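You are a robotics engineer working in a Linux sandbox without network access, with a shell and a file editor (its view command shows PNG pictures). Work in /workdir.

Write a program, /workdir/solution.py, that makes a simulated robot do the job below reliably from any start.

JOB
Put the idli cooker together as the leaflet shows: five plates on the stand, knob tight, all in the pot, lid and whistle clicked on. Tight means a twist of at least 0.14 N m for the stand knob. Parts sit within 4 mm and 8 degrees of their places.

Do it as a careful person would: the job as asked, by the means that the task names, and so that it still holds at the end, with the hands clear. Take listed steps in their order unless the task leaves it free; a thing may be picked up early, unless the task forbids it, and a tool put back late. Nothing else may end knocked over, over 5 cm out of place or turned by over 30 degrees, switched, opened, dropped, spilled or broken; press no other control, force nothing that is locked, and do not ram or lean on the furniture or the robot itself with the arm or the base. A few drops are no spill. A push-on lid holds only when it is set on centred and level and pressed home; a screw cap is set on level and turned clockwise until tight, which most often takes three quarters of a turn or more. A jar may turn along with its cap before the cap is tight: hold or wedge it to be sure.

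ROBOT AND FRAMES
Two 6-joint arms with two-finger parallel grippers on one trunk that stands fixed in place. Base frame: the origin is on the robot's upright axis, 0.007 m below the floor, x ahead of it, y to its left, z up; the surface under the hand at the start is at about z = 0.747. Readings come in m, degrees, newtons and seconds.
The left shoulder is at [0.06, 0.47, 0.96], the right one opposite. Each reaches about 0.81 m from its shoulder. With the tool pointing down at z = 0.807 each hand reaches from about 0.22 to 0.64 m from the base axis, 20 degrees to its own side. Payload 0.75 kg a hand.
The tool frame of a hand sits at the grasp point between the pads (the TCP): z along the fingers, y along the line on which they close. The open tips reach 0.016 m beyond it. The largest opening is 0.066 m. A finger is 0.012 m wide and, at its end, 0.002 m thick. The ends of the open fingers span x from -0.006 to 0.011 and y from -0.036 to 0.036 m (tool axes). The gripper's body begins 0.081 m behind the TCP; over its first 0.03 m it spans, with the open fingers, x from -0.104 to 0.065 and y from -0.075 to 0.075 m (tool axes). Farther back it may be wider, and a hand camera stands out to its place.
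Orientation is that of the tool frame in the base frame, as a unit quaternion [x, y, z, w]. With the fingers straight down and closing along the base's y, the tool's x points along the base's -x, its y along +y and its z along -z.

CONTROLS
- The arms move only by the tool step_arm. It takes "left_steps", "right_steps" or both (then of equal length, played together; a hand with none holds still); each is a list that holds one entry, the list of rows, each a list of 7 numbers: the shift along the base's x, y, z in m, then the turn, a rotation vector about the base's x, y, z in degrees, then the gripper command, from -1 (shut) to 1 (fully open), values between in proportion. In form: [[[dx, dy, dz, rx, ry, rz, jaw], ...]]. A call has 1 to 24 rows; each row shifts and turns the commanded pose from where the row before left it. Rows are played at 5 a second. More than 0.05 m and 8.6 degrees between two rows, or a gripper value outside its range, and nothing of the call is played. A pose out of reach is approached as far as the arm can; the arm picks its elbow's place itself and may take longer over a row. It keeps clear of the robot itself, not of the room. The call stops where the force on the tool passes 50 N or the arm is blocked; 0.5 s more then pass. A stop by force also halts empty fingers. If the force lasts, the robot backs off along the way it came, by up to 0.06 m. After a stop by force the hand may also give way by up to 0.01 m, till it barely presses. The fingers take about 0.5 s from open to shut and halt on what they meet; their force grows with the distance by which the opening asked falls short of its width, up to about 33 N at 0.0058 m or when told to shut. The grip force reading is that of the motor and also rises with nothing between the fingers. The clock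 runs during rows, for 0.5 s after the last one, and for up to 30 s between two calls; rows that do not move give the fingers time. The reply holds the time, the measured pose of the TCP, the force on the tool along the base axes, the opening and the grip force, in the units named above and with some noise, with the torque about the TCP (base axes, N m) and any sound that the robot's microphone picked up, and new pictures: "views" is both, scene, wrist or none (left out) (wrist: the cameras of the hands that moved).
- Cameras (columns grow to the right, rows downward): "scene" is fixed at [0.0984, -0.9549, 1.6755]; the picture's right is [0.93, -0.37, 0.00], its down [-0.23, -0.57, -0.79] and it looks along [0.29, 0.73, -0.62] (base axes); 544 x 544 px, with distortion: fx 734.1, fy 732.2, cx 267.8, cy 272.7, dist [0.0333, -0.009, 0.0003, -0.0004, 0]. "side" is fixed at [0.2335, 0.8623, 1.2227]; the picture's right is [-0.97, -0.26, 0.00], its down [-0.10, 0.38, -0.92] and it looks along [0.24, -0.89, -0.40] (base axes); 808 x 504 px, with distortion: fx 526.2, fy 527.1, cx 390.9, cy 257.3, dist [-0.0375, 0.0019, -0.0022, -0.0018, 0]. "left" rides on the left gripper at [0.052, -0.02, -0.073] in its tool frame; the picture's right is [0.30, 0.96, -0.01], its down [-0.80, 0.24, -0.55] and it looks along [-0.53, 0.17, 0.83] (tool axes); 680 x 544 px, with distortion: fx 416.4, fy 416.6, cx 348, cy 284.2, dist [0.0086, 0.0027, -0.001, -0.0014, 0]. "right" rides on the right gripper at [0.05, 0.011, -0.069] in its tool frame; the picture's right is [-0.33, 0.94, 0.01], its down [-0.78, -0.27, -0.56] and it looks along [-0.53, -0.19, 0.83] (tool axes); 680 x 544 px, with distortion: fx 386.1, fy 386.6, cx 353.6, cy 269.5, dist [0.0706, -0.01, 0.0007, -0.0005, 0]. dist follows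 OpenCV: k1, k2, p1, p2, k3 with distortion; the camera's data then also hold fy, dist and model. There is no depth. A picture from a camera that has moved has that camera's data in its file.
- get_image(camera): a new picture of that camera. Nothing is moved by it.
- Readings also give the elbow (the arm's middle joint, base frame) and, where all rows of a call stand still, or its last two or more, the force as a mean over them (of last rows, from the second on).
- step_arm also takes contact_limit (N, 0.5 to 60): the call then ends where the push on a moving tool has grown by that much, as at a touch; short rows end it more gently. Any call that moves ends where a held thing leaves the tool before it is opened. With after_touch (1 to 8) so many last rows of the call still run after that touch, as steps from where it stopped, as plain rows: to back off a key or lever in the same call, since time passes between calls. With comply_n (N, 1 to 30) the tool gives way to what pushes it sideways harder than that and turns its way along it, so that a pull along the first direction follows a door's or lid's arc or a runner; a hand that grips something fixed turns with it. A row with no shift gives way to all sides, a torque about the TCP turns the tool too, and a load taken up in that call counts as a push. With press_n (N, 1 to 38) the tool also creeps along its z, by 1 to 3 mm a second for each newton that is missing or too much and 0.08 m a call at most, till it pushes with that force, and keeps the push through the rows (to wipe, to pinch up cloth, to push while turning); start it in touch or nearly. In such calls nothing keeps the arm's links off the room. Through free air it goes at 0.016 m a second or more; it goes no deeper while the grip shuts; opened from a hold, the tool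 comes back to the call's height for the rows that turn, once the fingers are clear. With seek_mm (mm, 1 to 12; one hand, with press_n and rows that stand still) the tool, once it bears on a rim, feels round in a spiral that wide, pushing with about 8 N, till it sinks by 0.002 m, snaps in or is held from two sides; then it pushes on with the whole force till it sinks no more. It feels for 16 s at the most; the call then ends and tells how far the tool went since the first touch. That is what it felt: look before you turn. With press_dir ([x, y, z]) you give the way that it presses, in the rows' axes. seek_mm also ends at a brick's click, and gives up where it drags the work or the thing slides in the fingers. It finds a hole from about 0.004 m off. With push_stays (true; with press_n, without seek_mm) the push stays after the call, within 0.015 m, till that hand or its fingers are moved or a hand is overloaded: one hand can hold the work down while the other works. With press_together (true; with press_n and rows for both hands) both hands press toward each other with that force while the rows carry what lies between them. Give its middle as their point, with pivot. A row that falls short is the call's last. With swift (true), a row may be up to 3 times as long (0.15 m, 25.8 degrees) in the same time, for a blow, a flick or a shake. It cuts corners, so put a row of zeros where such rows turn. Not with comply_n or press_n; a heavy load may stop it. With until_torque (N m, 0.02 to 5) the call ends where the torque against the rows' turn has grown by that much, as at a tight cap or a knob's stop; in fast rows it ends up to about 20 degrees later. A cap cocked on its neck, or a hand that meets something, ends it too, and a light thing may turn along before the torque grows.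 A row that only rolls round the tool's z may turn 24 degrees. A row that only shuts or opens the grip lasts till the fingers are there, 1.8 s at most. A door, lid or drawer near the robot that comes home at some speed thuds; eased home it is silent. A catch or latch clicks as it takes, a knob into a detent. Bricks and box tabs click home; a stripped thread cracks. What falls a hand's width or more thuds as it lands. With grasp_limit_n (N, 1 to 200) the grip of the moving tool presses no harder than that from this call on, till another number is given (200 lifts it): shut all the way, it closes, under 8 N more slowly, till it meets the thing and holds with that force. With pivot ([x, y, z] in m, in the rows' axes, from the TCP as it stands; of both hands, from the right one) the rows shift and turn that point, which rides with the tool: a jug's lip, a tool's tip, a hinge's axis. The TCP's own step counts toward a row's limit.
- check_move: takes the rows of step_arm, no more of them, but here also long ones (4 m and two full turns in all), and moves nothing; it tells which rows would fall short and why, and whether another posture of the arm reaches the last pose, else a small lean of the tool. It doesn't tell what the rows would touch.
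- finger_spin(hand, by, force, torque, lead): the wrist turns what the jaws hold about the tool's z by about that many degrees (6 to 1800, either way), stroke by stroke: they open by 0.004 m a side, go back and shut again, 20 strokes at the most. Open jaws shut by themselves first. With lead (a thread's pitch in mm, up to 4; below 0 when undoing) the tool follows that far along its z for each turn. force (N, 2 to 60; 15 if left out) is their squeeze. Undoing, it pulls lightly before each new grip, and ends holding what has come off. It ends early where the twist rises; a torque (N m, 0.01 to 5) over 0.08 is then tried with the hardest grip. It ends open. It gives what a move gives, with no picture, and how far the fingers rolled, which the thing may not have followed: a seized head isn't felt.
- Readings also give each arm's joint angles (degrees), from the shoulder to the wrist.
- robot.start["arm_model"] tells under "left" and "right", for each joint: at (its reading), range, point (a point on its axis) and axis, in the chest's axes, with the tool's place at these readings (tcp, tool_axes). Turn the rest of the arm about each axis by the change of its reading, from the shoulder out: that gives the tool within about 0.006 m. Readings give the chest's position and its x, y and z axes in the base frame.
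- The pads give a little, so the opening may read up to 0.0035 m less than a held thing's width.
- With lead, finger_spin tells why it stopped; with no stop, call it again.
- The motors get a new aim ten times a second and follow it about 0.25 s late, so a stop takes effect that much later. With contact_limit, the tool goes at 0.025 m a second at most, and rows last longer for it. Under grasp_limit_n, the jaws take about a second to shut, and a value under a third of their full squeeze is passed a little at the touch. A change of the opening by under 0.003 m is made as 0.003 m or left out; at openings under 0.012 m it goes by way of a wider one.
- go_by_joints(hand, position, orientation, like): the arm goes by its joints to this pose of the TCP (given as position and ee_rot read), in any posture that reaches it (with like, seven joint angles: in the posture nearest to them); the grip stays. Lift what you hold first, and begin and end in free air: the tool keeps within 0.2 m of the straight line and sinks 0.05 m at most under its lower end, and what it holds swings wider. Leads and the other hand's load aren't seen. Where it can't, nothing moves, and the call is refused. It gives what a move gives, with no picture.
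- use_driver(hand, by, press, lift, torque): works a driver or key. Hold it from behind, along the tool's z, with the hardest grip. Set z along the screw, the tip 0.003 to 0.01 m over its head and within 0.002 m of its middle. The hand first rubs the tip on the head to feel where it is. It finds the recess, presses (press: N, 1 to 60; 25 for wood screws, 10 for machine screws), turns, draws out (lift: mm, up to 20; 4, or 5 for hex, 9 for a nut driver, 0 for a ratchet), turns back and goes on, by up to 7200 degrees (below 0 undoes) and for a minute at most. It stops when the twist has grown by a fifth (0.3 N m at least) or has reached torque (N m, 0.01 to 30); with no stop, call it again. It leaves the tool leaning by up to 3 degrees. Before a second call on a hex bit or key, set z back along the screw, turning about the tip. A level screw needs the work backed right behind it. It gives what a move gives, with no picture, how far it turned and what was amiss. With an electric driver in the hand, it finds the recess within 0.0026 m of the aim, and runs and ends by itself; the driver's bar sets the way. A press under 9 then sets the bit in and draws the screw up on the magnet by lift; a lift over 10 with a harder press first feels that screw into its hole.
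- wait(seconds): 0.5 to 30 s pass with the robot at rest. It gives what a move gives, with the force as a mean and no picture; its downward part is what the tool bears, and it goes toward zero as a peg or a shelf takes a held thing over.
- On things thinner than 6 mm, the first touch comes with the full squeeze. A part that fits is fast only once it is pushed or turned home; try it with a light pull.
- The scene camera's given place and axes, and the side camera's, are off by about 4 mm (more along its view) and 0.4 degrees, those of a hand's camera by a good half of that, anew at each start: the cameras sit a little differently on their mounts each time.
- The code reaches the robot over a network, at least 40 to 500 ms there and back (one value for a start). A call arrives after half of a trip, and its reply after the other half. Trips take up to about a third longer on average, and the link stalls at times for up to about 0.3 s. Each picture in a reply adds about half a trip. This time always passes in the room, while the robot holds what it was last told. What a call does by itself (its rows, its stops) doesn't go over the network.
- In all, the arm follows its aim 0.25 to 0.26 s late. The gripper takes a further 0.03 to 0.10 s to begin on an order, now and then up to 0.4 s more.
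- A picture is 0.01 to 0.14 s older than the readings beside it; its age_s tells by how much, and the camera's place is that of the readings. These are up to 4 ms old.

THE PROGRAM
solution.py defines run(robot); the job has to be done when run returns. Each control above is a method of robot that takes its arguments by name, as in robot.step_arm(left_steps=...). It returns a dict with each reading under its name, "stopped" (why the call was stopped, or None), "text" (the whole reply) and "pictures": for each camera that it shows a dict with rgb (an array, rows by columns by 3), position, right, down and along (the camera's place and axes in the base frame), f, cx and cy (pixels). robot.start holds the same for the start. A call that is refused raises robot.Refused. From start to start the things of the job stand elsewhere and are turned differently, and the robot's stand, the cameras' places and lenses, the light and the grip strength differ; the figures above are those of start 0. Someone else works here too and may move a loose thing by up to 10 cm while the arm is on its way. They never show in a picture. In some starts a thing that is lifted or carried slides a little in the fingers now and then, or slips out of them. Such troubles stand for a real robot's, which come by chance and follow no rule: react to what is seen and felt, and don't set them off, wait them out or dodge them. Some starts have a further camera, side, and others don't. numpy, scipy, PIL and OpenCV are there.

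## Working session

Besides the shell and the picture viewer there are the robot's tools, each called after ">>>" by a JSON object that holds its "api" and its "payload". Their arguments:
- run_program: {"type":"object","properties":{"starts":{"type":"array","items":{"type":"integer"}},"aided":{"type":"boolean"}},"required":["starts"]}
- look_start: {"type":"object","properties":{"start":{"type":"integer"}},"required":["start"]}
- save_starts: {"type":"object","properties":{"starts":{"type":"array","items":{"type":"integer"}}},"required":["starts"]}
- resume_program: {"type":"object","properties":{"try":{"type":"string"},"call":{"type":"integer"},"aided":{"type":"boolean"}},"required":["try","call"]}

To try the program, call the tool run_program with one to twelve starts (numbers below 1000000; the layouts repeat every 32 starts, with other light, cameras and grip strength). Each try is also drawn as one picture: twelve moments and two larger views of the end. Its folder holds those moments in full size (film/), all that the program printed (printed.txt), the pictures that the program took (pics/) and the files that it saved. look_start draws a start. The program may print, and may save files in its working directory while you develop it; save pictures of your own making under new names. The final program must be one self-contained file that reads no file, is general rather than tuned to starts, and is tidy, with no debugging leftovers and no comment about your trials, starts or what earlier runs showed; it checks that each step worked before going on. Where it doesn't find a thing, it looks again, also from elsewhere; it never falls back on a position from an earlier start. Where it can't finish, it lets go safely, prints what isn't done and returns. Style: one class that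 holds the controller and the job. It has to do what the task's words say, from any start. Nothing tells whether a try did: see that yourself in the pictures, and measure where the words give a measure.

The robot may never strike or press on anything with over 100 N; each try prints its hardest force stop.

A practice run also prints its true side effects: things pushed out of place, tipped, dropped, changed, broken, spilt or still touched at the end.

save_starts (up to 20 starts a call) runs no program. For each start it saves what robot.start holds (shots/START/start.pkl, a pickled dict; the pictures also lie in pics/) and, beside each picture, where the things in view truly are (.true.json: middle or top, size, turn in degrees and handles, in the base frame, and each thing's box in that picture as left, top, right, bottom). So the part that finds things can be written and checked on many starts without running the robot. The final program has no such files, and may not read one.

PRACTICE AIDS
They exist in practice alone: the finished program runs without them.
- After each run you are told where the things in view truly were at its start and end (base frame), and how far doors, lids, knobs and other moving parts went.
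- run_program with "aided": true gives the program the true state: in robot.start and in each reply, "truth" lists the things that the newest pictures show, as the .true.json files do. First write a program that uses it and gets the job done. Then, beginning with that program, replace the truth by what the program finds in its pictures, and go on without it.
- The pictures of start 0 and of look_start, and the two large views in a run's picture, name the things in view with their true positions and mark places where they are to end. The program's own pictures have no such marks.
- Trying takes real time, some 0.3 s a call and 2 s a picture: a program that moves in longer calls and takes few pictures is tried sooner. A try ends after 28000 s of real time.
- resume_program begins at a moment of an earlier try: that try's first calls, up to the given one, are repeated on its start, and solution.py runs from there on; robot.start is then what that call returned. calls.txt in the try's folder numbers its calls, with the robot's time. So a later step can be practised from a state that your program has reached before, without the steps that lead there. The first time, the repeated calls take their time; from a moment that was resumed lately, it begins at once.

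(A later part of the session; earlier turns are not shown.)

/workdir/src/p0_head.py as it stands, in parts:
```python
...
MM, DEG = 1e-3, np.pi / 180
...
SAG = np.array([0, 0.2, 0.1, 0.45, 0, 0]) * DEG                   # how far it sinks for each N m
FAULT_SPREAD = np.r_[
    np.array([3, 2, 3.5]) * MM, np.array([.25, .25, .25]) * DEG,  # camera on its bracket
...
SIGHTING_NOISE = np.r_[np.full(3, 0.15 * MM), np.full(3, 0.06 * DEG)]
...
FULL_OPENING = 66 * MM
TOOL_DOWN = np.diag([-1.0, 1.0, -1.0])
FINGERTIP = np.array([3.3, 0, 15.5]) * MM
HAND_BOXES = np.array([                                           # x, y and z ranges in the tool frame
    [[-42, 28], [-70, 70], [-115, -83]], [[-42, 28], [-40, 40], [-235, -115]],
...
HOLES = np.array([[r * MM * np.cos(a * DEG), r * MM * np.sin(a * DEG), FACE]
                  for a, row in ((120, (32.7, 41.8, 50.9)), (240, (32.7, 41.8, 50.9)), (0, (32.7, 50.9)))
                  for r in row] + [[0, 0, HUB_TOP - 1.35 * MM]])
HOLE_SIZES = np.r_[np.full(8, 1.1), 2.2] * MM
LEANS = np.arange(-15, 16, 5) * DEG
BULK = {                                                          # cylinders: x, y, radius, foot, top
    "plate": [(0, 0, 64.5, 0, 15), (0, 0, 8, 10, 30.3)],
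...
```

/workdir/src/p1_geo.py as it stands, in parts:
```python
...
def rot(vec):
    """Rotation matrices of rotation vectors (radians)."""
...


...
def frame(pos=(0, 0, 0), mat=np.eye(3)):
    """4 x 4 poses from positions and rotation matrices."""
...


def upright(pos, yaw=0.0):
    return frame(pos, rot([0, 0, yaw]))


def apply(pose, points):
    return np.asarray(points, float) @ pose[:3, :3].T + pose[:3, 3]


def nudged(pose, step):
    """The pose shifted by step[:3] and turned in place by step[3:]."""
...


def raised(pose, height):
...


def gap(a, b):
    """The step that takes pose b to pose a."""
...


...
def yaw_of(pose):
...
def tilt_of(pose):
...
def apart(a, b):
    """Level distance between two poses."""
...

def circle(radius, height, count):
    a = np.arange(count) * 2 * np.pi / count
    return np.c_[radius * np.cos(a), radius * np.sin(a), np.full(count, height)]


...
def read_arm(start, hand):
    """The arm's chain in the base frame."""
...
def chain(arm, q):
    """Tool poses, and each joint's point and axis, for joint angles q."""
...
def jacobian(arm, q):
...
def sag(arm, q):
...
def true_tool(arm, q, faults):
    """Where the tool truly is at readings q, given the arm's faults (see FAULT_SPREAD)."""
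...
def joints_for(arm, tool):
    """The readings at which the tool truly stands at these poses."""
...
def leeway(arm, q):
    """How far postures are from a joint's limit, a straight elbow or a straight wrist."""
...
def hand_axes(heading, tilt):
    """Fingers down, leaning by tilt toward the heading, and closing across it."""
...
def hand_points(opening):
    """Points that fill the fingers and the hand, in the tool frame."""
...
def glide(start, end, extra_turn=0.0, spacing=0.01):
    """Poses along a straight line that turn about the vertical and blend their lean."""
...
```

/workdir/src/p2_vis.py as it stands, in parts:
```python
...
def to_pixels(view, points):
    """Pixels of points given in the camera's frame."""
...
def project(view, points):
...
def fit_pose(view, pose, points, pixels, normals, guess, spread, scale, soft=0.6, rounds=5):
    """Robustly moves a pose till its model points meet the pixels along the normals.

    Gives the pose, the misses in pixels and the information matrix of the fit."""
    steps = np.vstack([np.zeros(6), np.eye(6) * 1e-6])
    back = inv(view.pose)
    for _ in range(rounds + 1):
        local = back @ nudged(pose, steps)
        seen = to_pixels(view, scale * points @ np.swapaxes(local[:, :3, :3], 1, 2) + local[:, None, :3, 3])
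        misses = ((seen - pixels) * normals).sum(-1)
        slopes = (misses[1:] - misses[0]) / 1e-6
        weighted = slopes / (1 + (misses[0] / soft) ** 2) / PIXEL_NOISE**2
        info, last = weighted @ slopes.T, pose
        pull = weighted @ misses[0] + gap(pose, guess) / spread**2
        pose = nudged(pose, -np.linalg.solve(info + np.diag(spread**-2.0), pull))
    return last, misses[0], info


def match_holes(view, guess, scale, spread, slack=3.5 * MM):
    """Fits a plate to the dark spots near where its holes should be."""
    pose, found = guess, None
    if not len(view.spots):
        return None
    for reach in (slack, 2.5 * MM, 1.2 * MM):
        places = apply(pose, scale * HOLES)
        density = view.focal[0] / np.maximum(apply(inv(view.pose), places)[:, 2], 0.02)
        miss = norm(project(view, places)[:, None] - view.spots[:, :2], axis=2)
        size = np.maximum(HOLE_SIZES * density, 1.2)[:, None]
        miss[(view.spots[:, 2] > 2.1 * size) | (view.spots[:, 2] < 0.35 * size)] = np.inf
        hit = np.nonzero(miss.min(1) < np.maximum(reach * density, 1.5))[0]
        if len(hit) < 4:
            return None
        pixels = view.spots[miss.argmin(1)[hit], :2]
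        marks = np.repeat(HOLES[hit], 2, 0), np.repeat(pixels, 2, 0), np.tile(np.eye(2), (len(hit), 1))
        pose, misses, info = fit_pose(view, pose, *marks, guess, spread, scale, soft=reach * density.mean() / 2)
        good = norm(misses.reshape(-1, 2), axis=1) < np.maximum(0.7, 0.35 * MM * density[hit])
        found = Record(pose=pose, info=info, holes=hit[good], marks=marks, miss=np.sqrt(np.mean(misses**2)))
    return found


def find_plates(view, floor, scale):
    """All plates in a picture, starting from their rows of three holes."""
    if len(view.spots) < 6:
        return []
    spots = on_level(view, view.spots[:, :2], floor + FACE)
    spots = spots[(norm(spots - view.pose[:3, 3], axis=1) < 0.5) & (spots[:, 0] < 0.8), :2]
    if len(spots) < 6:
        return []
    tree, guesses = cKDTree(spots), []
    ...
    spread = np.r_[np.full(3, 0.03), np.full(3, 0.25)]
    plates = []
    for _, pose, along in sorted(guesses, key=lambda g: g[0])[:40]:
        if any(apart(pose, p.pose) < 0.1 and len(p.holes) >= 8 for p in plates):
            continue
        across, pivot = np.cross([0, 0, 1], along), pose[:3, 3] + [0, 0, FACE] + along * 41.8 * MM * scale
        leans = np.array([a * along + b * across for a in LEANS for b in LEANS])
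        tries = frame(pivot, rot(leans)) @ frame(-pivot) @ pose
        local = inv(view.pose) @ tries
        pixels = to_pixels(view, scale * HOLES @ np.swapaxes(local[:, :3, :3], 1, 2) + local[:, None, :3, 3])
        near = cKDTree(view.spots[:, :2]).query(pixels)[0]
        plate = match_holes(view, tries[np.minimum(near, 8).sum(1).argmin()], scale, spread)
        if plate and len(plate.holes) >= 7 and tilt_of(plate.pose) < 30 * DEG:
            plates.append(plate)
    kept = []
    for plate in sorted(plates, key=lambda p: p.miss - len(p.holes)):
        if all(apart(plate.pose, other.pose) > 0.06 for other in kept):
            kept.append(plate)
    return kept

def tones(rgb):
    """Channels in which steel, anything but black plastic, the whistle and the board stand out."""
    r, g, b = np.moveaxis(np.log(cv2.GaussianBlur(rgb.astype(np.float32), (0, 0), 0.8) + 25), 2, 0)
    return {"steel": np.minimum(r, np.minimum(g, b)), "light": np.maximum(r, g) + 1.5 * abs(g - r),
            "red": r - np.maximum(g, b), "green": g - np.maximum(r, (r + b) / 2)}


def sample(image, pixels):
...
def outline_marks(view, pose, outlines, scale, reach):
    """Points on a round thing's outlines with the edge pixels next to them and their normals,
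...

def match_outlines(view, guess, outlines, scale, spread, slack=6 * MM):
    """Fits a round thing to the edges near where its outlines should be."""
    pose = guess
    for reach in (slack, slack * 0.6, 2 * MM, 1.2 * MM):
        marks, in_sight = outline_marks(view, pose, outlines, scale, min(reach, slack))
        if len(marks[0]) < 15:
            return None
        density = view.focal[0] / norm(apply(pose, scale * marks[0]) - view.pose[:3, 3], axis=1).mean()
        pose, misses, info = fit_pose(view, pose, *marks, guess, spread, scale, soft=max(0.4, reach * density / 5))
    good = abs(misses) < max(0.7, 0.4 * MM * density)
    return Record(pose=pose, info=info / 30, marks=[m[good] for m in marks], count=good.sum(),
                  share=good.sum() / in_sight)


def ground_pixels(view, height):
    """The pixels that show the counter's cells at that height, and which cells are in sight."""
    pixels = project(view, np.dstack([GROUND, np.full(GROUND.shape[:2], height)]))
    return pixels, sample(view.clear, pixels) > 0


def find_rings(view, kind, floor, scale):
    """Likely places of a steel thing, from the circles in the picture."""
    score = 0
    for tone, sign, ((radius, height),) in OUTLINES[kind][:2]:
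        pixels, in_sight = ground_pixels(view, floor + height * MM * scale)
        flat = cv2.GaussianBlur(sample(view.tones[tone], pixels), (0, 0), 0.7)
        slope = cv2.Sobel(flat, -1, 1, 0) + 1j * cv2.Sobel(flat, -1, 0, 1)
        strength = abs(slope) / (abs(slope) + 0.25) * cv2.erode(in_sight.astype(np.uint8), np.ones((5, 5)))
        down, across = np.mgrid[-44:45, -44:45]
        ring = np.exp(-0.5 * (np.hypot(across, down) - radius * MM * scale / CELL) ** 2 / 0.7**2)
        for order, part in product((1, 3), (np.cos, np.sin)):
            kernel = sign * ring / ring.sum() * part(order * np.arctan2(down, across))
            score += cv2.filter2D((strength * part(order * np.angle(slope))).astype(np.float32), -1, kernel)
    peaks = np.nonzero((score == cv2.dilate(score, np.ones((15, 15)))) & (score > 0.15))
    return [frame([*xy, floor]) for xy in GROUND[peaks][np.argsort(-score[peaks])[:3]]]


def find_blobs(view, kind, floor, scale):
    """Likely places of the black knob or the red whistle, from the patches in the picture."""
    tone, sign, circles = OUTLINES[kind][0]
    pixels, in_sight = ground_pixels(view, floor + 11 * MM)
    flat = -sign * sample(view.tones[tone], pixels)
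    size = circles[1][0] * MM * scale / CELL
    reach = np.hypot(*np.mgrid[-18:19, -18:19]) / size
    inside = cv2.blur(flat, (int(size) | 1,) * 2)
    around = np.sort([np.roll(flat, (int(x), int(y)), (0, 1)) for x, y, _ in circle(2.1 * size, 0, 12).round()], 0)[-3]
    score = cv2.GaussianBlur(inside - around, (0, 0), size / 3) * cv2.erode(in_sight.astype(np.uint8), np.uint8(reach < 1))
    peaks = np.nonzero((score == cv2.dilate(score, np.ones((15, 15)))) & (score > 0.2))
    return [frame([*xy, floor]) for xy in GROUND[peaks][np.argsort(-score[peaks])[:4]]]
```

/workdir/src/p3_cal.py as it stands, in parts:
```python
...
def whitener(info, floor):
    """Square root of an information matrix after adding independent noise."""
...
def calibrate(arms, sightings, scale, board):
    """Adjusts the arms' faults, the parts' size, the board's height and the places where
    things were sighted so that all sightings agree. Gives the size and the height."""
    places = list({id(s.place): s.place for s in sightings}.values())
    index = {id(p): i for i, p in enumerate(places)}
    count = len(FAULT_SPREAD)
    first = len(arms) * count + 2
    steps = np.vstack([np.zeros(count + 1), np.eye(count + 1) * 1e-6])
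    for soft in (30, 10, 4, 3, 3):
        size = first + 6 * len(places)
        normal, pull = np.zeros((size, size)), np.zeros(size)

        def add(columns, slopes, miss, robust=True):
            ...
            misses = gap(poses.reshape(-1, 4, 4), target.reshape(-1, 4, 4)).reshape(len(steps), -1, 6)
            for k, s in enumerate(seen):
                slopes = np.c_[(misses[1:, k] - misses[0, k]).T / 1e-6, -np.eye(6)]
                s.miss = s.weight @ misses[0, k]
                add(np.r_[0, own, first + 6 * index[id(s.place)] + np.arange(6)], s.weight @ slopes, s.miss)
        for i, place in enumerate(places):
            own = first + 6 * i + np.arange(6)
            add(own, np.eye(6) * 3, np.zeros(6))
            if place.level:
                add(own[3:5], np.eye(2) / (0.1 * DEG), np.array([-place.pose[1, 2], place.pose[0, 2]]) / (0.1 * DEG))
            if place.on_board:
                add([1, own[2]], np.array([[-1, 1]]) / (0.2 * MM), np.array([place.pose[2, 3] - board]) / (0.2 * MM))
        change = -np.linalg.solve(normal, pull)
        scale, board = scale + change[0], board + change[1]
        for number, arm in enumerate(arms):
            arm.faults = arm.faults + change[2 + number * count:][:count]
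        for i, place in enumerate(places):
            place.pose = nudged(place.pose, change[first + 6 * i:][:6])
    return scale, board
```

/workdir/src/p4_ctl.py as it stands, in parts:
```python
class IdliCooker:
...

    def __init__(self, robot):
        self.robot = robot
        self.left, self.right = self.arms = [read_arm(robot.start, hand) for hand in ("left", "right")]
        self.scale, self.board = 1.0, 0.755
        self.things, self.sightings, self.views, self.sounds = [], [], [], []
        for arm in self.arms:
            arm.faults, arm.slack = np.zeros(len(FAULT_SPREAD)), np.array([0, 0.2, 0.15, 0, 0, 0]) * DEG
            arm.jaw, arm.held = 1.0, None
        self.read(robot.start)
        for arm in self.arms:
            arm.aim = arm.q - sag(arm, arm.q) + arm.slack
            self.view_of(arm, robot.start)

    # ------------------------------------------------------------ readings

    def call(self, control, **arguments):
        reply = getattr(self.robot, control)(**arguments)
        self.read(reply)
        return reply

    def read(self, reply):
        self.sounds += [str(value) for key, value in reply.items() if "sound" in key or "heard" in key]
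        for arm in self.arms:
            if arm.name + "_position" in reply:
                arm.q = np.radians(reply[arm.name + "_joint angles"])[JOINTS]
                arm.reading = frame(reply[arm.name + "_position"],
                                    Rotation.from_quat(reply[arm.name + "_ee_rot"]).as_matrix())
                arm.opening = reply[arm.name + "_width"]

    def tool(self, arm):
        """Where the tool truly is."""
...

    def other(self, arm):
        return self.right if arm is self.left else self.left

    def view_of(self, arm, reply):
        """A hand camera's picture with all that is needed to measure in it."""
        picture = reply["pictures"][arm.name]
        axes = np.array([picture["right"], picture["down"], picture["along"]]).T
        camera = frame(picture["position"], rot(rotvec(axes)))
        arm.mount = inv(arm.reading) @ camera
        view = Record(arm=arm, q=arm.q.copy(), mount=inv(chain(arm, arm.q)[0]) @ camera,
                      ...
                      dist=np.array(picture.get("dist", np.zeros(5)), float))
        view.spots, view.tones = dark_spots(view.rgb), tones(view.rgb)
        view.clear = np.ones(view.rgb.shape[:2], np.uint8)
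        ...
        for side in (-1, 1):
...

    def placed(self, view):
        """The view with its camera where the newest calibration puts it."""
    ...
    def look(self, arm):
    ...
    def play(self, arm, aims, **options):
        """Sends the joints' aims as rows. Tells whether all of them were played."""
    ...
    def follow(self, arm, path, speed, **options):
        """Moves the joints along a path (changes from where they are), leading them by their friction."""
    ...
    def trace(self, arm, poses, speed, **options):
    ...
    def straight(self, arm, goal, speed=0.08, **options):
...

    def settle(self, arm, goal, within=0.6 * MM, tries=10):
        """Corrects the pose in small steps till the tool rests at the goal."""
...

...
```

```bash
cd /workdir && cp -r src src_old && python3 - <<'EOF'
s=open('src/p0_head.py').read()
s=s.replace('''FINGERTIP = np.array([3.3, 0, 15.5]) * MM
''','''PAD = 10.5 * MM                                                   # how far beyond the TCP things are gripped
TURNS = np.arange(-180, 180, 15) * DEG
TILTS = np.array([0, 10, 20, 30, 37, 44]) * DEG
HOVER = 50 * MM
''')
s=s[:s.index('BULK = {')]+'''FIRST_SEAT, PLATE_STEP, KNOB_SEAT, ROD_TOP = 11 * MM, 20.05 * MM, 121.3 * MM, 133 * MM      # on the stand
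POT_FLOOR, LID_SEAT, RIM, RIM_RADIUS = 4 * MM, 142 * MM, 151 * MM, 71.4 * MM                # on the pot
WHISTLE_SEAT, PIN_TOP = 38 * MM, 50 * MM                                                    # on the lid
BULK = {                                                          # cylinders: x, y, radius, foot, top (mm)
    "plate": [(0, 0, 64.5, 8, 15), (0, 0, 50, 0, 8), (0, 0, 8, 10, 30.3)],
    "stand": [(0, 0, 50.5, 0, 4), (0, 0, 9, 0, 21), (0, 0, 3.5, 0, 133)],
    "knob": [(0, 0, 13.5, 0, 22)],
    "whistle": [(0, 0, 9, 0, 21)],
    "lid": [(0, 0, 77, 0, 14), (0, 0, 50, 0, 21), (0, 0, 12.5, 20, 38), (0, 0, 4, 20, 50)],
    "pot": [(0, 0, 72.5, 0, 151)] + [(x, y, 15, 118, 131) for x in (-84, 84) for y in (-13, 13)]}
OUTLINES = {                                                      # tone, its change outward, circles (radius, height)
    "plate": [("steel", -1, [(64.0, 9.5), (64.7, 14.8)])],
    "stand": [("steel", -1, [(50.8, 2.6)])],
    "knob": [("light", 1, [(8.5, -0.6), (12.95, 11.3), (12.85, 20.7)])],
    "whistle": [("red", -1, [(8.9, 0), (9, 16.5), (5.55, 20.7)])],
    "lid": [("steel", 1, [(62.1, 10.9)]), ("steel", -1, [(76.5, 8.3)]), ("light", 1, [(12.05, 21.2), (12.2, 37.4)])],
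    "pot": [("steel", 1, [(70.1, 150.1)]), ("steel", -1, [(72.7, 149.9)])]}
LEAST_SHARE = {"plate": 0.3, "stand": 0.68, "knob": 0.6, "whistle": 0.55, "lid": 0.45, "pot": 0.42}
GRIPS = {                                                         # height, offset along the tool's x, opening, width
    "plate": (23, 3, 38, 16.5), "stand": (116, 2, 34, 6), "knob": (12, 0, 46, 25.3),
    "whistle": (9.5, 3, 40, 17), "lid": (29, 2, 46, 23.5), "pot": (130, 3, 34, 2)}
WORKING_REACH = {"plate": 0.53, "stand": 0.51, "knob": 0.54, "whistle": 0.54, "lid": 0.53, "pot": 0.45}
STAGGER = 60 * DEG                                                # each plate against the one below
TOP_TURN = 150 * DEG                                              # the top plate against the pot's handles
TIGHT = 0.14

# The part of the counter that is searched
CELL = 2 * MM
GROUND = np.moveaxis(np.mgrid[0.14:0.78:CELL, -0.56:0.8:CELL], 0, 2)
BOARD_THICKNESS = 11.5 * MM
'''
open('src/p0_head.py','w').write(s)

s=open('src/p2_vis.py').read()
a=s.index('def match_holes'); b=s.index('def find_plates')
s=s[:a]+'''def hole_marks(view, pose, scale, reach):
    """A plate's holes with the dark spots next to them, and which holes these are."""
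    places = apply(pose, scale * HOLES)
    density = view.focal[0] / np.maximum(apply(inv(view.pose), places)[:, 2], 0.02)
    spots = np.vstack([view.spots, [0, 0, 0]])
    miss = norm(project(view, places)[:, None] - spots[:, :2], axis=2)
    size = np.maximum(HOLE_SIZES * density, 1.2)[:, None]
    miss[(spots[:, 2] > 2.1 * size) | (spots[:, 2] < 0.35 * size)] = np.inf
    hit = np.nonzero(miss.min(1) < np.maximum(reach * density, min(1.5, reach / (0.5 * MM))))[0]
    pixels = spots[miss.argmin(1)[hit], :2]
    return [np.repeat(HOLES[hit], 2, 0), np.repeat(pixels, 2, 0), np.tile(np.eye(2), (len(hit), 1))], hit


def match_holes(view, guess, scale, spread):
    """Fits a plate by its holes alone."""
    pose = guess
    for reach in (3.5 * MM, 2.5 * MM, 1.2 * MM):
        marks, hit = hole_marks(view, pose, scale, reach)
        if len(hit) < 4:
            return None
        density = view.focal[0] / norm(pose[:3, 3] - view.pose[:3, 3])
        pose, misses, info = fit_pose(view, pose, *marks, guess, spread, scale, soft=reach * density / 2)
    return Record(pose=pose, info=info, holes=hole_marks(view, pose, scale, 0.35 * MM)[1], miss=misses.std())


'''+s[b:]
a=s.index('def match_outlines'); b=s.index('def ground_pixels')
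s=s[:a]+'''def turned_to_holes(view, pose, scale):
    """The plate turned about its axis so that its holes fall on dark spots."""
    turns = np.arange(-180, 180, 2) * DEG
    tries = pose @ frame(mat=rot(turns[:, None] * [0, 0, 1]))
    pixels = project(view, apply(tries, scale * HOLES[:8]))
    density = view.focal[0] / norm(pose[:3, 3] - view.pose[:3, 3])
    spots = view.spots[view.spots[:, 2] < 2.1 * max(HOLE_SIZES[0] * density, 1.2), :2]
    misses = cKDTree(np.vstack([spots, [-99, -99]])).query(pixels)[0] / (5 * MM * density)
    return tries[(np.minimum(misses**2, 1).sum(1) + 0.1 * abs(turns)).argmin()]


def match(view, kind, guess, scale, spread, slack=6 * MM):
    """Fits a thing to the edges near where its outlines should be, and a plate to its holes too."""
    pose = guess
    for stage, reach in enumerate((slack, slack * 0.6, 2.5 * MM, 1.2 * MM)):
        marks, in_sight = outline_marks(view, pose, OUTLINES[kind], scale, reach)
        edges = len(marks[0])
        if edges < 12:
            return None
        if kind == "plate" and stage > 0:
            pose = turned_to_holes(view, pose, scale) if stage < 3 else pose
            marks = [np.vstack([a] + 6 * [b]) for a, b in zip(marks, hole_marks(view, pose, scale, reach)[0])]
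        density = view.focal[0] / norm(apply(pose, scale * marks[0]) - view.pose[:3, 3], axis=1).mean()
        pose, misses, info = fit_pose(view, pose, *marks, guess, spread, scale, soft=max(0.4, reach * density / 5))
    count = np.sum(abs(misses[:edges]) < max(0.7, 0.4 * MM * density))
    holes = hole_marks(view, pose, scale, 0.6 * MM)[1] if kind == "plate" else []
    sure = count >= max(LEAST_SHARE[kind] * in_sight, 36 - 6 * len(holes)) and (kind != "plate" or len(holes) >= 2)
    return Record(pose=pose, info=info / 30, holes=holes, count=count + 6 * len(holes), share=count / in_sight, sure=sure)


def handle_scores(view, pose, scale):
    """How well the pot's black handles show at every third degree of its turn."""
    bars = np.array([[92, y, 1, 0] for y in np.linspace(-16, 16, 7)]
                    + [[x, y, 0, 1] for x in (80, 85, 90) for y in (-21, 21)])
    turned = frame(pose[:3, 3], rot(np.arange(0, 360, 3)[:, None] * DEG * [0, 0, 1]))
    pixels = [project(view, apply(turned, np.c_[bars[:, :2] + aside * bars[:, 2:], np.full(13, 125)] * MM * scale))
              for aside in (-7.5, 0, 7.5)]
    inner, bar, outer = (sample(view.tones["light"], p) for p in pixels)
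    darker = np.clip(np.minimum(inner, outer) - bar, 0, 0.6) * sample(view.clear, pixels[1])
    return darker.reshape(2, 60, -1).sum((0, 2))


'''+s[b:]
s=s.replace('''    for tone, sign, ((radius, height),) in OUTLINES[kind][:2]:''','''    for tone, sign, (*_, (radius, height)) in OUTLINES[kind][:2]:''')
s=s.replace("np.argsort(-score[peaks])[:3]]","np.argsort(-score[peaks])[:5]]").replace("np.argsort(-score[peaks])[:4]]","np.argsort(-score[peaks])[:12]]")
s=s.replace('''def tones(rgb):''','''def colour_cast(rgb):
    """The camera's tint, from the lightest things in its picture that aren't burnt out."""
    colours = rgb[rgb.max(2) < 250] + 1.0
    light = colours[colours.min(1) >= np.percentile(colours.min(1), 80)]
    return np.median(light / light.mean(1, keepdims=True), axis=0)


def tones(rgb):''')
s=s.replace("to_pixels(view, scale * points @ np.swapaxes(local[:, :3, :3], 1, 2) + local[:, None, :3, 3])","to_pixels(view, apply(back @ nudged(pose, steps), scale * points))").replace("        local = back @ nudged(pose, steps)\n","")
s=s.replace('''        local = inv(view.pose) @ tries
        pixels = to_pixels(view, scale * HOLES @ np.swapaxes(local[:, :3, :3], 1, 2) + local[:, None, :3, 3])
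        near = cKDTree(view.spots[:, :2]).query(pixels)[0]''','''        near = cKDTree(view.spots[:, :2]).query(project(view, apply(tries, scale * HOLES)))[0]''')
s+='''

def likely_places(view, kind, floor, scale):
    if kind in ("knob", "whistle"):
        return find_blobs(view, kind, floor, scale)
    by_holes = [plate.pose for plate in find_plates(view, floor, scale)] if kind == "plate" else []
    return by_holes + find_rings(view, kind, floor, scale)


def find_board(views, height, inside):
    """The outline of the green board that lies under the given points."""
    seen, green = np.zeros((2,) + GROUND.shape[:2])
    for view in views:
        pixels, in_sight = ground_pixels(view, height)
        in_sight &= norm(GROUND - view.pose[:2, 3], axis=2) < 1.5 * (view.pose[2, 3] - height)
        seen += in_sight
        green += in_sight & (sample(view.tones["green"], pixels) > 0.13)
    mask = cv2.morphologyEx(np.uint8(green > 0.55 * seen), cv2.MORPH_OPEN, np.ones((5, 5)))
    count, labels = cv2.connectedComponents(mask)
    patches = [GROUND[labels == label] for label in range(1, count)]
    near = [p for p in patches if len(p) > 150 and cKDTree(p).query(inside)[0].min() < 0.09]
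    return cv2.convexHull(np.vstack(near or [inside]).astype(np.float32))[:, 0]
'''
open('src/p2_vis.py','w').write(s)

s=open('src/p1_geo.py').read()
s=s.replace('''    return np.asarray(points, float) @ pose[:3, :3].T + pose[:3, 3]''','''    """Points given in the frame of a pose, or of each of several poses, in the outer frame."""
    origin = pose[:3, 3] if pose.ndim == 2 else pose[..., None, :3, 3]
    return np.asarray(points, float) @ np.swapaxes(pose[..., :3, :3], -1, -2) + origin''')
s=s.replace("    return frame(pos, rot([0, 0, yaw]))","    return frame(pos, rot(np.asarray(yaw)[..., None] * [0, 0, 1]))")
s=s.replace('''def circle(''','''def spread_of(level, height, tilt, turn=0.1):
    """How far a pose may be off, from millimetres and degrees."""
    return np.array([level * MM, level * MM, height * MM, tilt * DEG, tilt * DEG, turn * DEG])


def circle(''')
open('src/p1_geo.py','w').write(s)

s=open('src/p3_cal.py').read()
s=s.replace('''            if place.level:
                add(own[3:5], np.eye(2) / (0.1 * DEG), np.array([-place.pose[1, 2], place.pose[0, 2]]) / (0.1 * DEG))
            if place.on_board:
                add([1, own[2]], np.array([[-1, 1]]) / (0.2 * MM), np.array([place.pose[2, 3] - board]) / (0.2 * MM))
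''','''            add(own[3:5], np.eye(2) / (0.1 * DEG), np.array([-place.pose[1, 2], place.pose[0, 2]]) / (0.1 * DEG))
            add([1, own[2]], np.array([[-1, 1]]) / (0.2 * MM), np.array([place.pose[2, 3] - board]) / (0.2 * MM))
''').replace('places','things').replace('place','thing').replace('''and the things where
    things were sighted so that all sightings agree.''','''and the things' poses
    so that all sightings agree and most things lie flat.''').replace('id(p): i for i, p in','id(thing): i for i, thing in')
open('src/p3_cal.py','w').write(s)

s=open('src/p4_ctl.py').read()
a=s.index('    def __init__'); b=s.index('    # ------------------------------------------------------------ readings')
s=s[:a]+'''    def __init__(self, robot):
        self.robot = robot
        self.left, self.right = self.arms = [read_arm(robot.start, hand) for hand in ("left", "right")]
        self.things = [Record(kind=kind, name=name, pose=None, parts=[], base=None) for kind, name in (
            ("pot", "pot"), ("lid", "lid"), ("stand", "stand"), ("knob", "knob"), ("whistle", "whistle"),
            *(("plate", f"plate {number}") for number in range(1, 6)))]
        self.pot, self.lid, self.stand, self.knob, self.whistle, *self.plates = self.things
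        self.scale, self.board, self.outline = 1.0, 0.755, None
        self.sightings, self.stack, self.sounds = [], [], []
        self.read(robot.start)
        for arm in self.arms:
            arm.faults, arm.slack = np.zeros(len(FAULT_SPREAD)), np.array([0, 0.2, 0.15, 0, 0, 0]) * DEG
            arm.aim = arm.q - sag(arm, arm.q) + arm.slack
            arm.jaw, arm.held, arm.eased = 1.0, None, None
            arm.cast = colour_cast(np.asarray(robot.start["pictures"][arm.name]["rgb"]))
            self.view_of(arm, robot.start)

'''+s[b:]
s=s.replace('''                arm.opening = reply[arm.name + "_width"]''','''                arm.opening = reply[arm.name + "_width"]
                arm.push, arm.twist = reply[arm.name + "_ft_force"][2], reply[arm.name + "_torque"][2]''')
s=s.replace('''    def other(self, arm):
        return self.right if arm is self.left else self.left

''','')
s=s.replace("tones(view.rgb)","tones(view.rgb / arm.cast)")
s=s[:s.index('    def settle(')]
open('src/p4_ctl.py','w').write(s)
EOF
cat >> src/p4_ctl.py <<'EOF'
    def nudge(self, arm, step):
        """Makes one small move of the tool."""
        return self.follow(arm, np.array([np.zeros(6), np.linalg.solve(jacobian(arm, arm.q), step)]), 0.04)

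    def settle(self, arm, goal, within=0.7 * MM):
        """Corrects the pose in small steps till the tool rests at the goal."""
        lag = 0
        for _ in range(9):
            before = self.tool(arm)
            miss = gap(goal, before)
            if norm(miss[:2]) < within and abs(miss[2]) < 1.7 * within and norm(miss[3:]) < within * 15:
                return
            self.nudge(arm, 0.8 * miss)
            lag = lag + 0.8 * miss[:3] - gap(self.tool(arm), before)[:3]
            if norm(lag) > 15 * MM:
                self.nudge(arm, np.r_[-lag, 0, 0, 0])
                raise RuntimeError("something is in the hand's way")

    def lower(self, arm, goal, step=2.5 * MM):
        """Feels its way down to the goal. Tells whether it came to bear on something first."""
        lag = 0
        while lag < max(4.5 * MM, 1.2 * step):
            here = self.tool(arm)
            miss = gap(goal, here)
            if miss[2] > -0.7 * MM:
                arm.eased = None
                return False
            if lag == 0:
                arm.eased = arm.aim - arm.q, arm.slack
            down = min(step, max(-miss[2], 1.2 * MM))
            miss *= 0.5 if lag == 0 else 0
            miss[2] = -down
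            if not self.nudge(arm, miss):
                break
            sunk = here[2, 3] - self.tool(arm)[2, 3]
            lag = 0 if sunk > 0.6 * down else lag + down - sunk
        self.check_hold(arm)
        return True

    def press(self, arm, force, till_sound=False):
        """Bears down with that force, keeping the wrist over the fingers."""
        arm.eased = arm.eased or (arm.aim - arm.q, arm.slack)
        wrist, sounds = chain(arm, arm.q)[1][4], len(self.sounds)
        for _ in range(16):
            if arm.push > force + FRICTION_PUSH or till_sound and len(self.sounds) > sounds:
                break
            drift = wrist - chain(arm, arm.q)[1][4]
            step = np.linalg.solve(jacobian(arm, arm.q), [*0.8 * drift[:2], -3.5 * MM, 0, 0, 0])
            if not self.play(arm, [arm.aim + step]):
                break

    def ease(self, arm):
        """Takes off the push and the twist with which the hand bears on something."""
        if arm.eased:
            lead, slack = arm.eased
            self.play(arm, np.linspace(arm.aim, arm.q + lead, 6)[1:])
            arm.slack, arm.eased = slack, None

    def roll(self, arm, angle, step, **options):
        """Turns the last joint to that angle. Tells whether it got there."""
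        aims = np.tile(arm.aim, (2 + int(abs(angle - arm.aim[5]) / step), 1))
        aims[:, 5] = np.linspace(arm.aim[5], angle, len(aims))
        return self.play(arm, aims[1:], **options)

    def set_opening(self, arm, opening):
        jaw = float(np.clip(2 * opening / FULL_OPENING - 1, -1, 1))
        if jaw != arm.jaw:
            arm.jaw = jaw
            self.play(arm, np.tile(arm.aim, (4, 1)))

    def check_hold(self, arm):
        if arm.held and arm.opening < 0.55 * arm.width:
            thing, arm.held = arm.held, None
            self.move(thing, upright([*(self.tool(arm) @ arm.grip)[:2, 3], self.board], yaw_of(thing.pose)))
            self.strays.append(thing)
            raise RuntimeError(f"the {thing.name} slipped out of the fingers")

    # ------------------------------------------------------------ planning

    def move(self, thing, pose):
        """Notes a thing's new pose, and that of all that is on it."""
        for part in thing.parts:
            self.move(part, pose @ inv(thing.pose) @ part.pose)
        thing.pose = pose

    def family(self, thing):
        """The thing and all that is on it."""
        return [thing] + [member for part in thing.parts for member in self.family(part)] if thing else []

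    def others(self, *things):
        left_out = {member.name for thing in things for member in self.family(thing)}
        return [thing for thing in self.things if thing.pose is not None and thing.name not in left_out]

    def cylinders(self, things):
        """The things' bulk as rows of x, y, radius and top in the base frame."""
        rows = []
        for thing in things:
            for x, y, radius, foot, top in np.array(BULK[thing.kind]) * MM * self.scale:
                ends = apply(thing.pose, [[x, y, foot], [x, y, top]])
                rows.append([*ends.mean(0)[:2], radius + norm(ends[1, :2] - ends[0, :2]) / 2,
                             ends[:, 2].max() + radius * np.sin(tilt_of(thing.pose))])
        return np.array(rows).reshape(-1, 4)

    def skin(self, thing):
        """Points on the outside of a thing and of all that is on it, in its own frame."""
        points = []
        for member in self.family(thing):
            for x, y, radius, foot, top in np.array(BULK[member.kind]) * MM * self.scale:
                for z in np.linspace(foot, top, 2 + int((top - foot) / 0.04)):
                    points.append(apply(member.pose, circle(radius, z, 6 + int(radius / 0.003)) + [x, y, 0]))
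        return apply(inv(thing.pose), np.vstack(points))

    def inset(self, xy):
        """How far inside the board's edge a point lies."""
        return 0.1 if self.outline is None else cv2.pointPolygonTest(self.outline, tuple(map(float, xy)), True)

    def floor(self, xy):
        return self.board - BOARD_THICKNESS * (self.inset(xy) < -3 * MM)

    def room(self, poses, points, things):
        """Least distance of points that ride with a pose from the things and from what stands
        behind the board, for each pose."""
        cloud = apply(poses, points)
        back = 0.66 if self.outline is None else self.outline[:, 0].max() + 0.02
        least = back + 0.5 * (cloud[..., 2] - self.board) - cloud[..., 0]
        for x, y, radius, top in self.cylinders(things):
            out, up = np.hypot(cloud[..., 0] - x, cloud[..., 1] - y) - radius, cloud[..., 2] - top
            least = np.minimum(least, np.where(np.minimum(out, up) > 0, np.hypot(out, up), np.maximum(out, up)))
        return least.min(-1)

    def crossings(self, arm, start, end):
        """Ways from one pose to another: straight, turning the other way, by the joints, or bent aside."""
        for turn in (0, 2 * np.pi, -2 * np.pi):
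            yield glide(start, end, turn)
        way = true_tool(arm, np.linspace(*joints_for(arm, np.array([start, end])), 40), arm.faults)
        aside = np.cross(end[:3, 3] - start[:3, 3], [0, 0, 1]) / max(apart(start, end), 0.2)
        for bend in (0, 0.05, -0.05, 0.1, -0.1, 0.15, -0.15) if arm.held else (0,):
            yield frame(np.outer(bend * np.sin(np.linspace(0, np.pi, 40)), aside)) @ way

    def route(self, arm, goal):
        """Poses from here to the goal: up no farther than needed, across, and down."""
        start, points, things = self.tool(arm), hand_points(arm.opening), self.others(arm.held)
        if arm.held:
            points = np.vstack([points, apply(arm.grip, self.skin(arm.held))])
        ends = self.room(np.array([start, goal]), points, things)
        best, best_room = None, -0.012
        for height in max(start[2, 3], goal[2, 3]) + np.arange(0, 0.25, 0.025):
            tops = []
            for end in (start, goal):
                inward = np.r_[(arm.shoulder - end[:3, 3])[:2], 0]
                options = frame(np.linspace(0, 0.3, 21)[:, None] * inward) @ raised(end, height - end[2, 3])
                need = min(leeway(arm, joints_for(arm, end)), 18 * DEG if arm.held else 3 * DEG) - 0.5 * DEG
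                tops.append(options[np.argmax(np.minimum(leeway(arm, joints_for(arm, options)), need))])
            for way in self.crossings(arm, *tops):
                poses = np.concatenate([glide(start, tops[0]), way, glide(tops[1], goal)])
                q = joints_for(arm, poses)
                spare = leeway(arm, q)
                need = min(spare[0], spare[-1], 10 * DEG if arm.held else 0) - DEG
                if spare.min() < need or abs(np.diff(q, axis=0)).max() > 25 * DEG:
                    continue
                from_ends = norm(poses[:, None, :3, 3] - np.array([start, goal])[:, :3, 3], axis=2)
                wanted = np.minimum((np.minimum(ends, 0.02) - 2 * MM + 0.03 * from_ends).min(1), 0.02)
                lowest = apply(poses, points)[..., 2].min(1)
                spare_room = min((self.room(poses, points, things) - wanted).min(),
                                 lowest.min() + MM - min(lowest[0], lowest[-1], self.board + 0.015))
                if spare_room >= 0:
                    return poses
                if spare_room > best_room + MM:
                    best, best_room = poses, spare_room
        return best

    def travel(self, arm, goal):
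        """Goes to the goal round what is in the way."""
        for speed in (1, 0.5):
            poses = self.route(arm, goal)
            if poses is None:
                raise RuntimeError("there is no free way for the hand")
            arrived = self.trace(arm, poses, speed * (0.1 if arm.held else 0.17))
            self.check_hold(arm)
            if arrived:
                return
            self.straight(arm, raised(self.tool(arm), 0.02))
        raise RuntimeError("the arm was stopped on its way")

    def park(self, arm):
        goal = frame([0.34, 0.46 * np.sign(arm.shoulder[1]), 1.06], hand_axes(0.0, 0.0))
        if norm(gap(goal, self.tool(arm))[:3]) > 0.04:
            self.travel(arm, goal)

    def make_way(self, arm):
        """Gets the other arm out of this one's way."""
        self.park(self.right if arm is self.left else self.left)

    def grips(self, thing, tilts=TILTS):
        """Tool poses that grip the thing, in its own frame, the opening to come with, and the width."""
        by_knob = self.knob.base is thing
        height, offset, opening, width = np.array(GRIPS["knob" if by_knob else thing.kind]) * MM
        radii = (-RIM_RADIUS, RIM_RADIUS) if thing is self.pot else (0,)
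        turns, tilts, radii = np.array(list(product(TURNS, tilts, radii))).T
        axes = hand_axes(turns, tilts)
        heights = self.scale * (height + by_knob * KNOB_SEAT) + 2 * MM * np.sin(tilts)
        points = np.outer(heights, [0, 0, 1]) + self.scale * radii[:, None] * axes[:, :, 1] - axes @ [offset, 0, PAD]
        off_handles = (radii == 0) | (abs(np.cos(turns)) > 0.6)
        return frame(points, axes)[off_handles], opening, width * self.scale

    def effort(self, arm, tools, heavy=False):
        """How awkward it is to come down into these tool poses; infinite where it can't be done."""
        q = joints_for(arm, np.array([tools, raised(tools, HOVER)]))
        elbow = q[..., 2].min(0)
        cost = (np.arccos(np.clip(-tools[..., 2, 2], -1, 1)) + 0.5 * abs(q[0, ..., 3]) + 0.12 * q[0, ..., 5] ** 2
                + 4 * np.maximum(60 * DEG - elbow, 0) ** 2)
        return np.where((leeway(arm, q).min(0) > 2 * DEG) & (elbow > heavy * 42 * DEG), cost, np.inf)

    def grip_costs(self, arm, thing, pose, grips, opening, base=None):
        """What speaks against each grip with the thing at that pose."""
        room = self.room(pose @ grips, hand_points(opening), self.others(thing, base))
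        heavy = thing is self.pot or len(thing.parts) > 2
        return self.effort(arm, pose @ grips, heavy) + np.where(room > 2 * MM, 100 * np.maximum(0.012 - room, 0), np.inf)

    def unease(self, thing, spots):
        """By how much spots are too far for the left hand to work upright on the thing, or too cramped."""
        reach = norm(spots - self.left.shoulder[:2], axis=-1)
        worst = np.maximum(reach - WORKING_REACH[thing.kind], 0.33 - reach)
        for other in self.others(thing):
            spacing = SPACINGS.get(frozenset((thing.kind, other.kind)))
            if spacing and not other.base:
                worst = np.maximum(worst, spacing * self.scale - norm(spots - other.pose[:2, 3], axis=-1))
        return worst

    def free_spots(self, thing):
        """Spots on the board where the thing has room, and how much."""
        radius = BULK["plate" if thing is self.stand else thing.kind][0][2] * MM * self.scale
        spots = np.array([xy for xy in GROUND[::6, ::6].reshape(-1, 2) if self.inset(xy) > 0.7 * radius + 0.02])
        bulk = self.cylinders(self.others(thing))
        room = (norm(spots[:, None] - bulk[:, :2], axis=2) - bulk[:, 2]).min(1) - radius
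        return spots[room > 7 * MM], room[room > 7 * MM]

    def plan_shift(self, thing):
        """The arm, the grip and the new pose by which the thing best comes toward a handy spot."""
        grips, opening, _ = self.grips(thing)
        spots, room = self.free_spots(thing)
        unease = self.unease(thing, spots)
        worth = (np.where(unease > 0, 2 + 8 * unease, 20 * np.maximum(unease + 0.025, 0))
                 + norm(spots - thing.pose[:2, 3], axis=1) + 25 * np.maximum(0.03 - room, 0))
        worth[unease > max(self.unease(thing, thing.pose[:2, 3]) - 0.03, -4 * MM)] = np.inf
        best, least = None, np.inf
        for arm in self.arms:
            taking = self.grip_costs(arm, thing, thing.pose, grips, opening)
            tilts = grips[:, 2, 2].round(3)
            choice = [i for tilt in set(tilts) for i in np.argsort(taking + 99 * (tilts != tilt))[:3] if taking[i] < np.inf]
            if not choice:
                continue
            reach = norm(spots - arm.shoulder[:2], axis=1)
            order = np.argsort(worth + 12 * np.maximum(reach - 0.6, 0))
            for i in np.r_[order[:8], order[8:120:7]]:
                if worth[i] + taking.min() >= least:
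                    continue
                poses = upright([*spots[i], self.board], TURNS)
                costs = taking[choice] + self.grip_costs(arm, thing, poses[:, None], grips[choice], opening)
                costs[self.room(poses, self.skin(thing), self.others(thing)) < 6 * MM] = np.inf
                turn, grip = np.unravel_index(costs.argmin(), costs.shape)
                if worth[i] + costs.min() < least:
                    best, least = (arm, grips[choice[grip]], poses[turn]), worth[i] + costs.min()
        return best

    # -------------------------------------------------------------- seeing

    def viewpoint(self, arm, target, distance, turn, tilt, lowest):
        """A free pose from which the hand's camera sees the target, near a wished turn and tilt."""
        heading = np.arctan2(*(target - arm.shoulder)[1::-1]) + turn
        turns, tilts, stretch = np.array(list(product(TURNS, np.arange(-30, 41, 10) * DEG, (1, 1.2, 1.45, 1.75)))).T
        camera = nudged(arm.mount, arm.faults[:6])
        axes = hand_axes(heading + turns, tilts)
        spot = apply(camera, np.outer(distance * stretch, [0, -0.27, 0.96]))
        poses = frame(target - (axes @ spot[..., None])[..., 0], axes)
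        cost = abs(turns) + 1.5 * abs(tilts - tilt) + 2.5 * (stretch - 1)
        cost[(leeway(arm, joints_for(arm, poses)) < 5 * DEG) | (poses[:, 2, 3] < self.board + lowest)] = np.inf
        for i in np.argsort(cost)[:np.isfinite(cost).sum()]:
            if (self.room(poses[i], hand_points(FULL_OPENING), self.others()) > 0.025
                    and not self.behind_pot((poses[i] @ camera)[:3, 3], target)):
                return poses[i]
        return None

    def behind_pot(self, eye, point):
        if self.pot.pose is None:
            return False
        ray = apply(inv(self.pot.pose), np.linspace(point, eye, 30))
        inside = (norm(ray[:, :2], axis=1) < RIM_RADIUS + 0.01) & (ray[:, 2] < RIM + 0.01)
        return inside.any() and not inside[0]

    def look_at(self, arm, target, distance, turn=0.0, tilt=0.0, lowest=0.2):
        """A picture of the target, or None where the arm finds no place to take it from."""
        self.make_way(arm)
        pose = self.viewpoint(arm, np.asarray(target, float), distance, turn, tilt, lowest)
        if pose is None or self.route(arm, pose) is None:
            return None
        self.travel(arm, pose)
        self.set_opening(arm, FULL_OPENING)
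        return self.look(arm)

    def face(self, thing):
        """The part by which a thing shows from above."""
        if thing is self.stand and self.stack:
            return self.stack[-1]
        return self.lid if self.lid.base is thing else thing

    def vacant(self, thing, pose):
        """Whether the thing could stand at this pose, given where all else is."""
        radius = BULK[thing.kind][0][2]
        return thing.base is not None or self.inset(pose[:2, 3]) > -0.17 and pose[0, 3] < 0.72 and all(
            apart(pose, other.pose) > 0.8 * max(radius, BULK[other.kind][0][2]) * MM for other in self.others(thing))

    def spot(self, view, thing, face=None):
        """The fit of the thing's face in the picture: where it was, or else anywhere."""
        face = face or self.face(thing)
        spread = spread_of(*LOOSENESS[face.kind])
        lift = 0 if face is thing else face.pose[2, 3] - self.floor(thing.pose[:2, 3])
        for anywhere in (False, True)[thing.pose is None:]:
            fits = []
            for guess in likely_places(view, face.kind, self.board + lift, self.scale) if anywhere else [face.pose]:
                if anywhere and face.kind != "plate":
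                    guess = raised(guess, self.floor(guess[:2, 3]) - self.board)
                fit = (not anywhere or self.vacant(thing, guess)) and match(view, face.kind, guess, self.scale, spread)
                if fit and fit.sure and (face is thing or abs(fit.pose[2, 3] - self.floor(fit.pose[:2, 3]) - lift) < 8 * MM):
                    fits.append(fit)
            if fits:
                return max(fits, key=lambda fit: fit.count)
        return None

    def sight(self, view, thing, face=None):
        """Notes where the picture shows the thing. Tells whether it shows it."""
        face = face or self.face(thing)
        fit = view and self.spot(view, thing, face)
        if not fit:
            return False
        if face is not thing:
            was, now = (upright([*pose[:2, 3], self.floor(pose[:2, 3])], yaw_of(pose)) for pose in (face.pose, fit.pose))
            self.move(thing, now @ inv(was) @ thing.pose)
        elif thing is self.pot and not thing.parts:
            scores = handle_scores(view, fit.pose, self.scale)
            if thing.pose is None or apart(thing.pose, fit.pose) > 0.02:
                thing.handles = 0
            turn = 3 * DEG * scores.argmax() if scores.max() >= min(thing.handles, 4) else yaw_of(thing.pose)
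            thing.handles = max(thing.handles, scores.max())
            fit.pose = upright(fit.pose[:3, 3], turn)
        self.move(face, fit.pose)
        return True

    def search(self, thing):
        """Looks for the thing, first where it was last and then all over the counter."""
        spots = list(product((0.33, 0.53), np.linspace(-0.3, 0.6, 6)))
        if thing.pose is not None:
            last = thing.pose[:2, 3]
            spots = [last] + sorted(spots, key=lambda xy: norm(xy - last))
        height = self.board + 0.5 * RIM * (thing is self.pot or bool(thing.parts))
        for turn, xy in [(-50, spots[0]), *product((0, 70), spots)]:
            arm = self.left if xy[1] > -0.04 else self.right
            if self.sight(self.look_at(arm, [*xy, height], 0.3, turn * DEG), thing):
                return
        raise RuntimeError(f"the {thing.name} is nowhere to be seen")

    def locate(self, thing):
        """Measures the thing's place from close by."""
        for turn in (0, 60, -60):
            target = self.face(thing).pose[:3, 3] + [0, 0, RIM * (self.face(thing) is self.pot)]
            if self.sight(self.look_at(self.left, target, 0.21, turn * DEG, lowest=0.15), thing):
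                if norm(thing.pose[:2, 3] - target[:2]) < 0.03:
                    return
            elif turn:
                self.search(thing)
        raise RuntimeError(f"the {thing.name} can't be made out")

    def study(self, view):
        """Adds what a picture shows of the large parts to the map and to the calibration."""
        def note(thing, fit, noise):
            relative = inv(view.pose) @ fit.pose
            relative[:3, 3] /= self.scale
            self.sightings.append(Record(arm=view.arm, q=view.q, mount=view.mount, relative=relative, thing=thing,
                                         weight=whitener(fit.info, noise * SIGHTING_NOISE)))

        def adjust():
            self.scale, self.board = calibrate(self.arms, self.sightings, self.scale, self.board)
            self.placed(view)

        first = len(self.sightings)
        for fit in find_plates(view, self.board, self.scale):
            plate = min(self.plates, key=lambda plate: 0.105 if plate.pose is None else apart(plate.pose, fit.pose))
            if 1 in fit.holes and 4 in fit.holes:
                plate.pose = fit.pose if plate.pose is None else plate.pose
                note(plate, fit, 1)
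        adjust()
        for thing in (self.pot, self.lid, self.stand):
            if self.sight(view, thing):
                fit = match(view, thing.kind, thing.pose, self.scale, spread_of(20, 20, 4), 3 * MM)
                if fit and fit.sure and fit.count > 60:
                    note(thing, fit, 8)
        adjust()
        for new in self.sightings[first:]:
            if norm(apply(view.pose, self.scale * new.relative[:3, 3])[:2] - new.thing.pose[:2, 3]) > 0.015:
                self.sightings = [old for old in self.sightings if old is new or old.thing is not new.thing]
                adjust()
        return view

    def survey(self):
        """Finds the parts and the board, and learns how the arms and their cameras are off."""
        def study(arm, xy, *how, **options):
            view = self.look_at(arm, [*xy, self.board], *how, **options)
            views.extend([self.study(view)] if view else [])

        def nearest(arm, things):
            spots = [thing.pose[:2, 3] for thing in things if thing.pose is not None]
            return sorted(spots, key=lambda xy: norm(xy - arm.shoulder[:2]))

        views = []
        for xy in ((0.38, 0.25), (0.36, 0.05), (0.54, 0.12), (0.54, 0.42), (0.34, 0.46)):
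            study(self.left, xy, 0.33)
        for xy in nearest(self.right, self.plates)[:1] + [(0.35, -0.02), (0.56, -0.05), (0.55, -0.22), (0.35, -0.25)]:
            study(self.right, xy, 0.33)
        for thing in (self.pot, self.stand, self.lid, *self.plates):
            if thing.pose is None:
                self.search(thing)
        marks = nearest(self.right, self.plates)[:1] + nearest(self.right, [self.lid])
        for i, (turn, tilt) in enumerate([(0, 20), (-130, 0), (50, 10), (-60, 20), (-50, 10), (70, -20), (0, 35), (140, 10)]):
            study(self.right, marks[i % 2], 0.22, turn * DEG, tilt * DEG, lowest=0.07)
        marks = nearest(self.left, self.plates)
        for i, (turn, tilt) in enumerate([(-140, 0), (-70, 20), (-20, -20), (0, 30), (30, 20), (90, 25), (140, -20), (150, 10)]):
            study(self.left, marks[i % 5], 0.21, turn * DEG, tilt * DEG, lowest=0.07)
        views = [self.placed(view) for view in views]
        self.outline = find_board(views, self.board, np.array(nearest(self.left, self.things)))
        for thing in (self.knob, self.whistle):
            fits = [fit for view in views if (fit := self.spot(view, thing))]
            if fits:
                thing.pose = max(fits, key=lambda a: a.count + sum(b.count for b in fits if apart(a.pose, b.pose) < 0.012)).pose
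            else:
                self.search(thing)
EOF
python3 - <<'EOF'
s=open('/workdir/src/p0_head.py').read()
s=s.replace('''WORKING_REACH = {"plate": 0.53, "stand": 0.51, "knob": 0.54, "whistle": 0.54, "lid": 0.53, "pot": 0.45}
''','''WORKING_REACH = {"plate": 0.54, "stand": 0.53, "knob": 0.555, "whistle": 0.555, "lid": 0.55, "pot": 0.46}
SPACINGS = {frozenset(pair): spacing for *pair, spacing in (     # between middles, for the hand to have room
    ("stand", "plate", 0.135), ("stand", "knob", 0.135), ("stand", "whistle", 0.085), ("stand", "lid", 0.147),
    ("stand", "pot", 0.175), ("pot", "knob", 0.17), ("pot", "whistle", 0.17), ("pot", "lid", 0.18))}
''')
s=s.replace('''GRIPS = {''','''LOOSENESS = {"plate": (10, 10, 8, 360), "stand": (10, 0.3, 0.05), "knob": (10, 0.05, 0.02),       # see spread_of
             "whistle": (10, 0.05, 0.02), "lid": (10, 2, 1), "pot": (10, 0.5, 0.03)}
GRIPS = {''')
s=s.replace('''FAULT_SPREAD = ''','''FRICTION_PUSH = 5.0                                               # what friction adds to the push that is read
FAULT_SPREAD = ''')
open('/workdir/src/p0_head.py','w').write(s)
EOF
```

```text
(no output)
```

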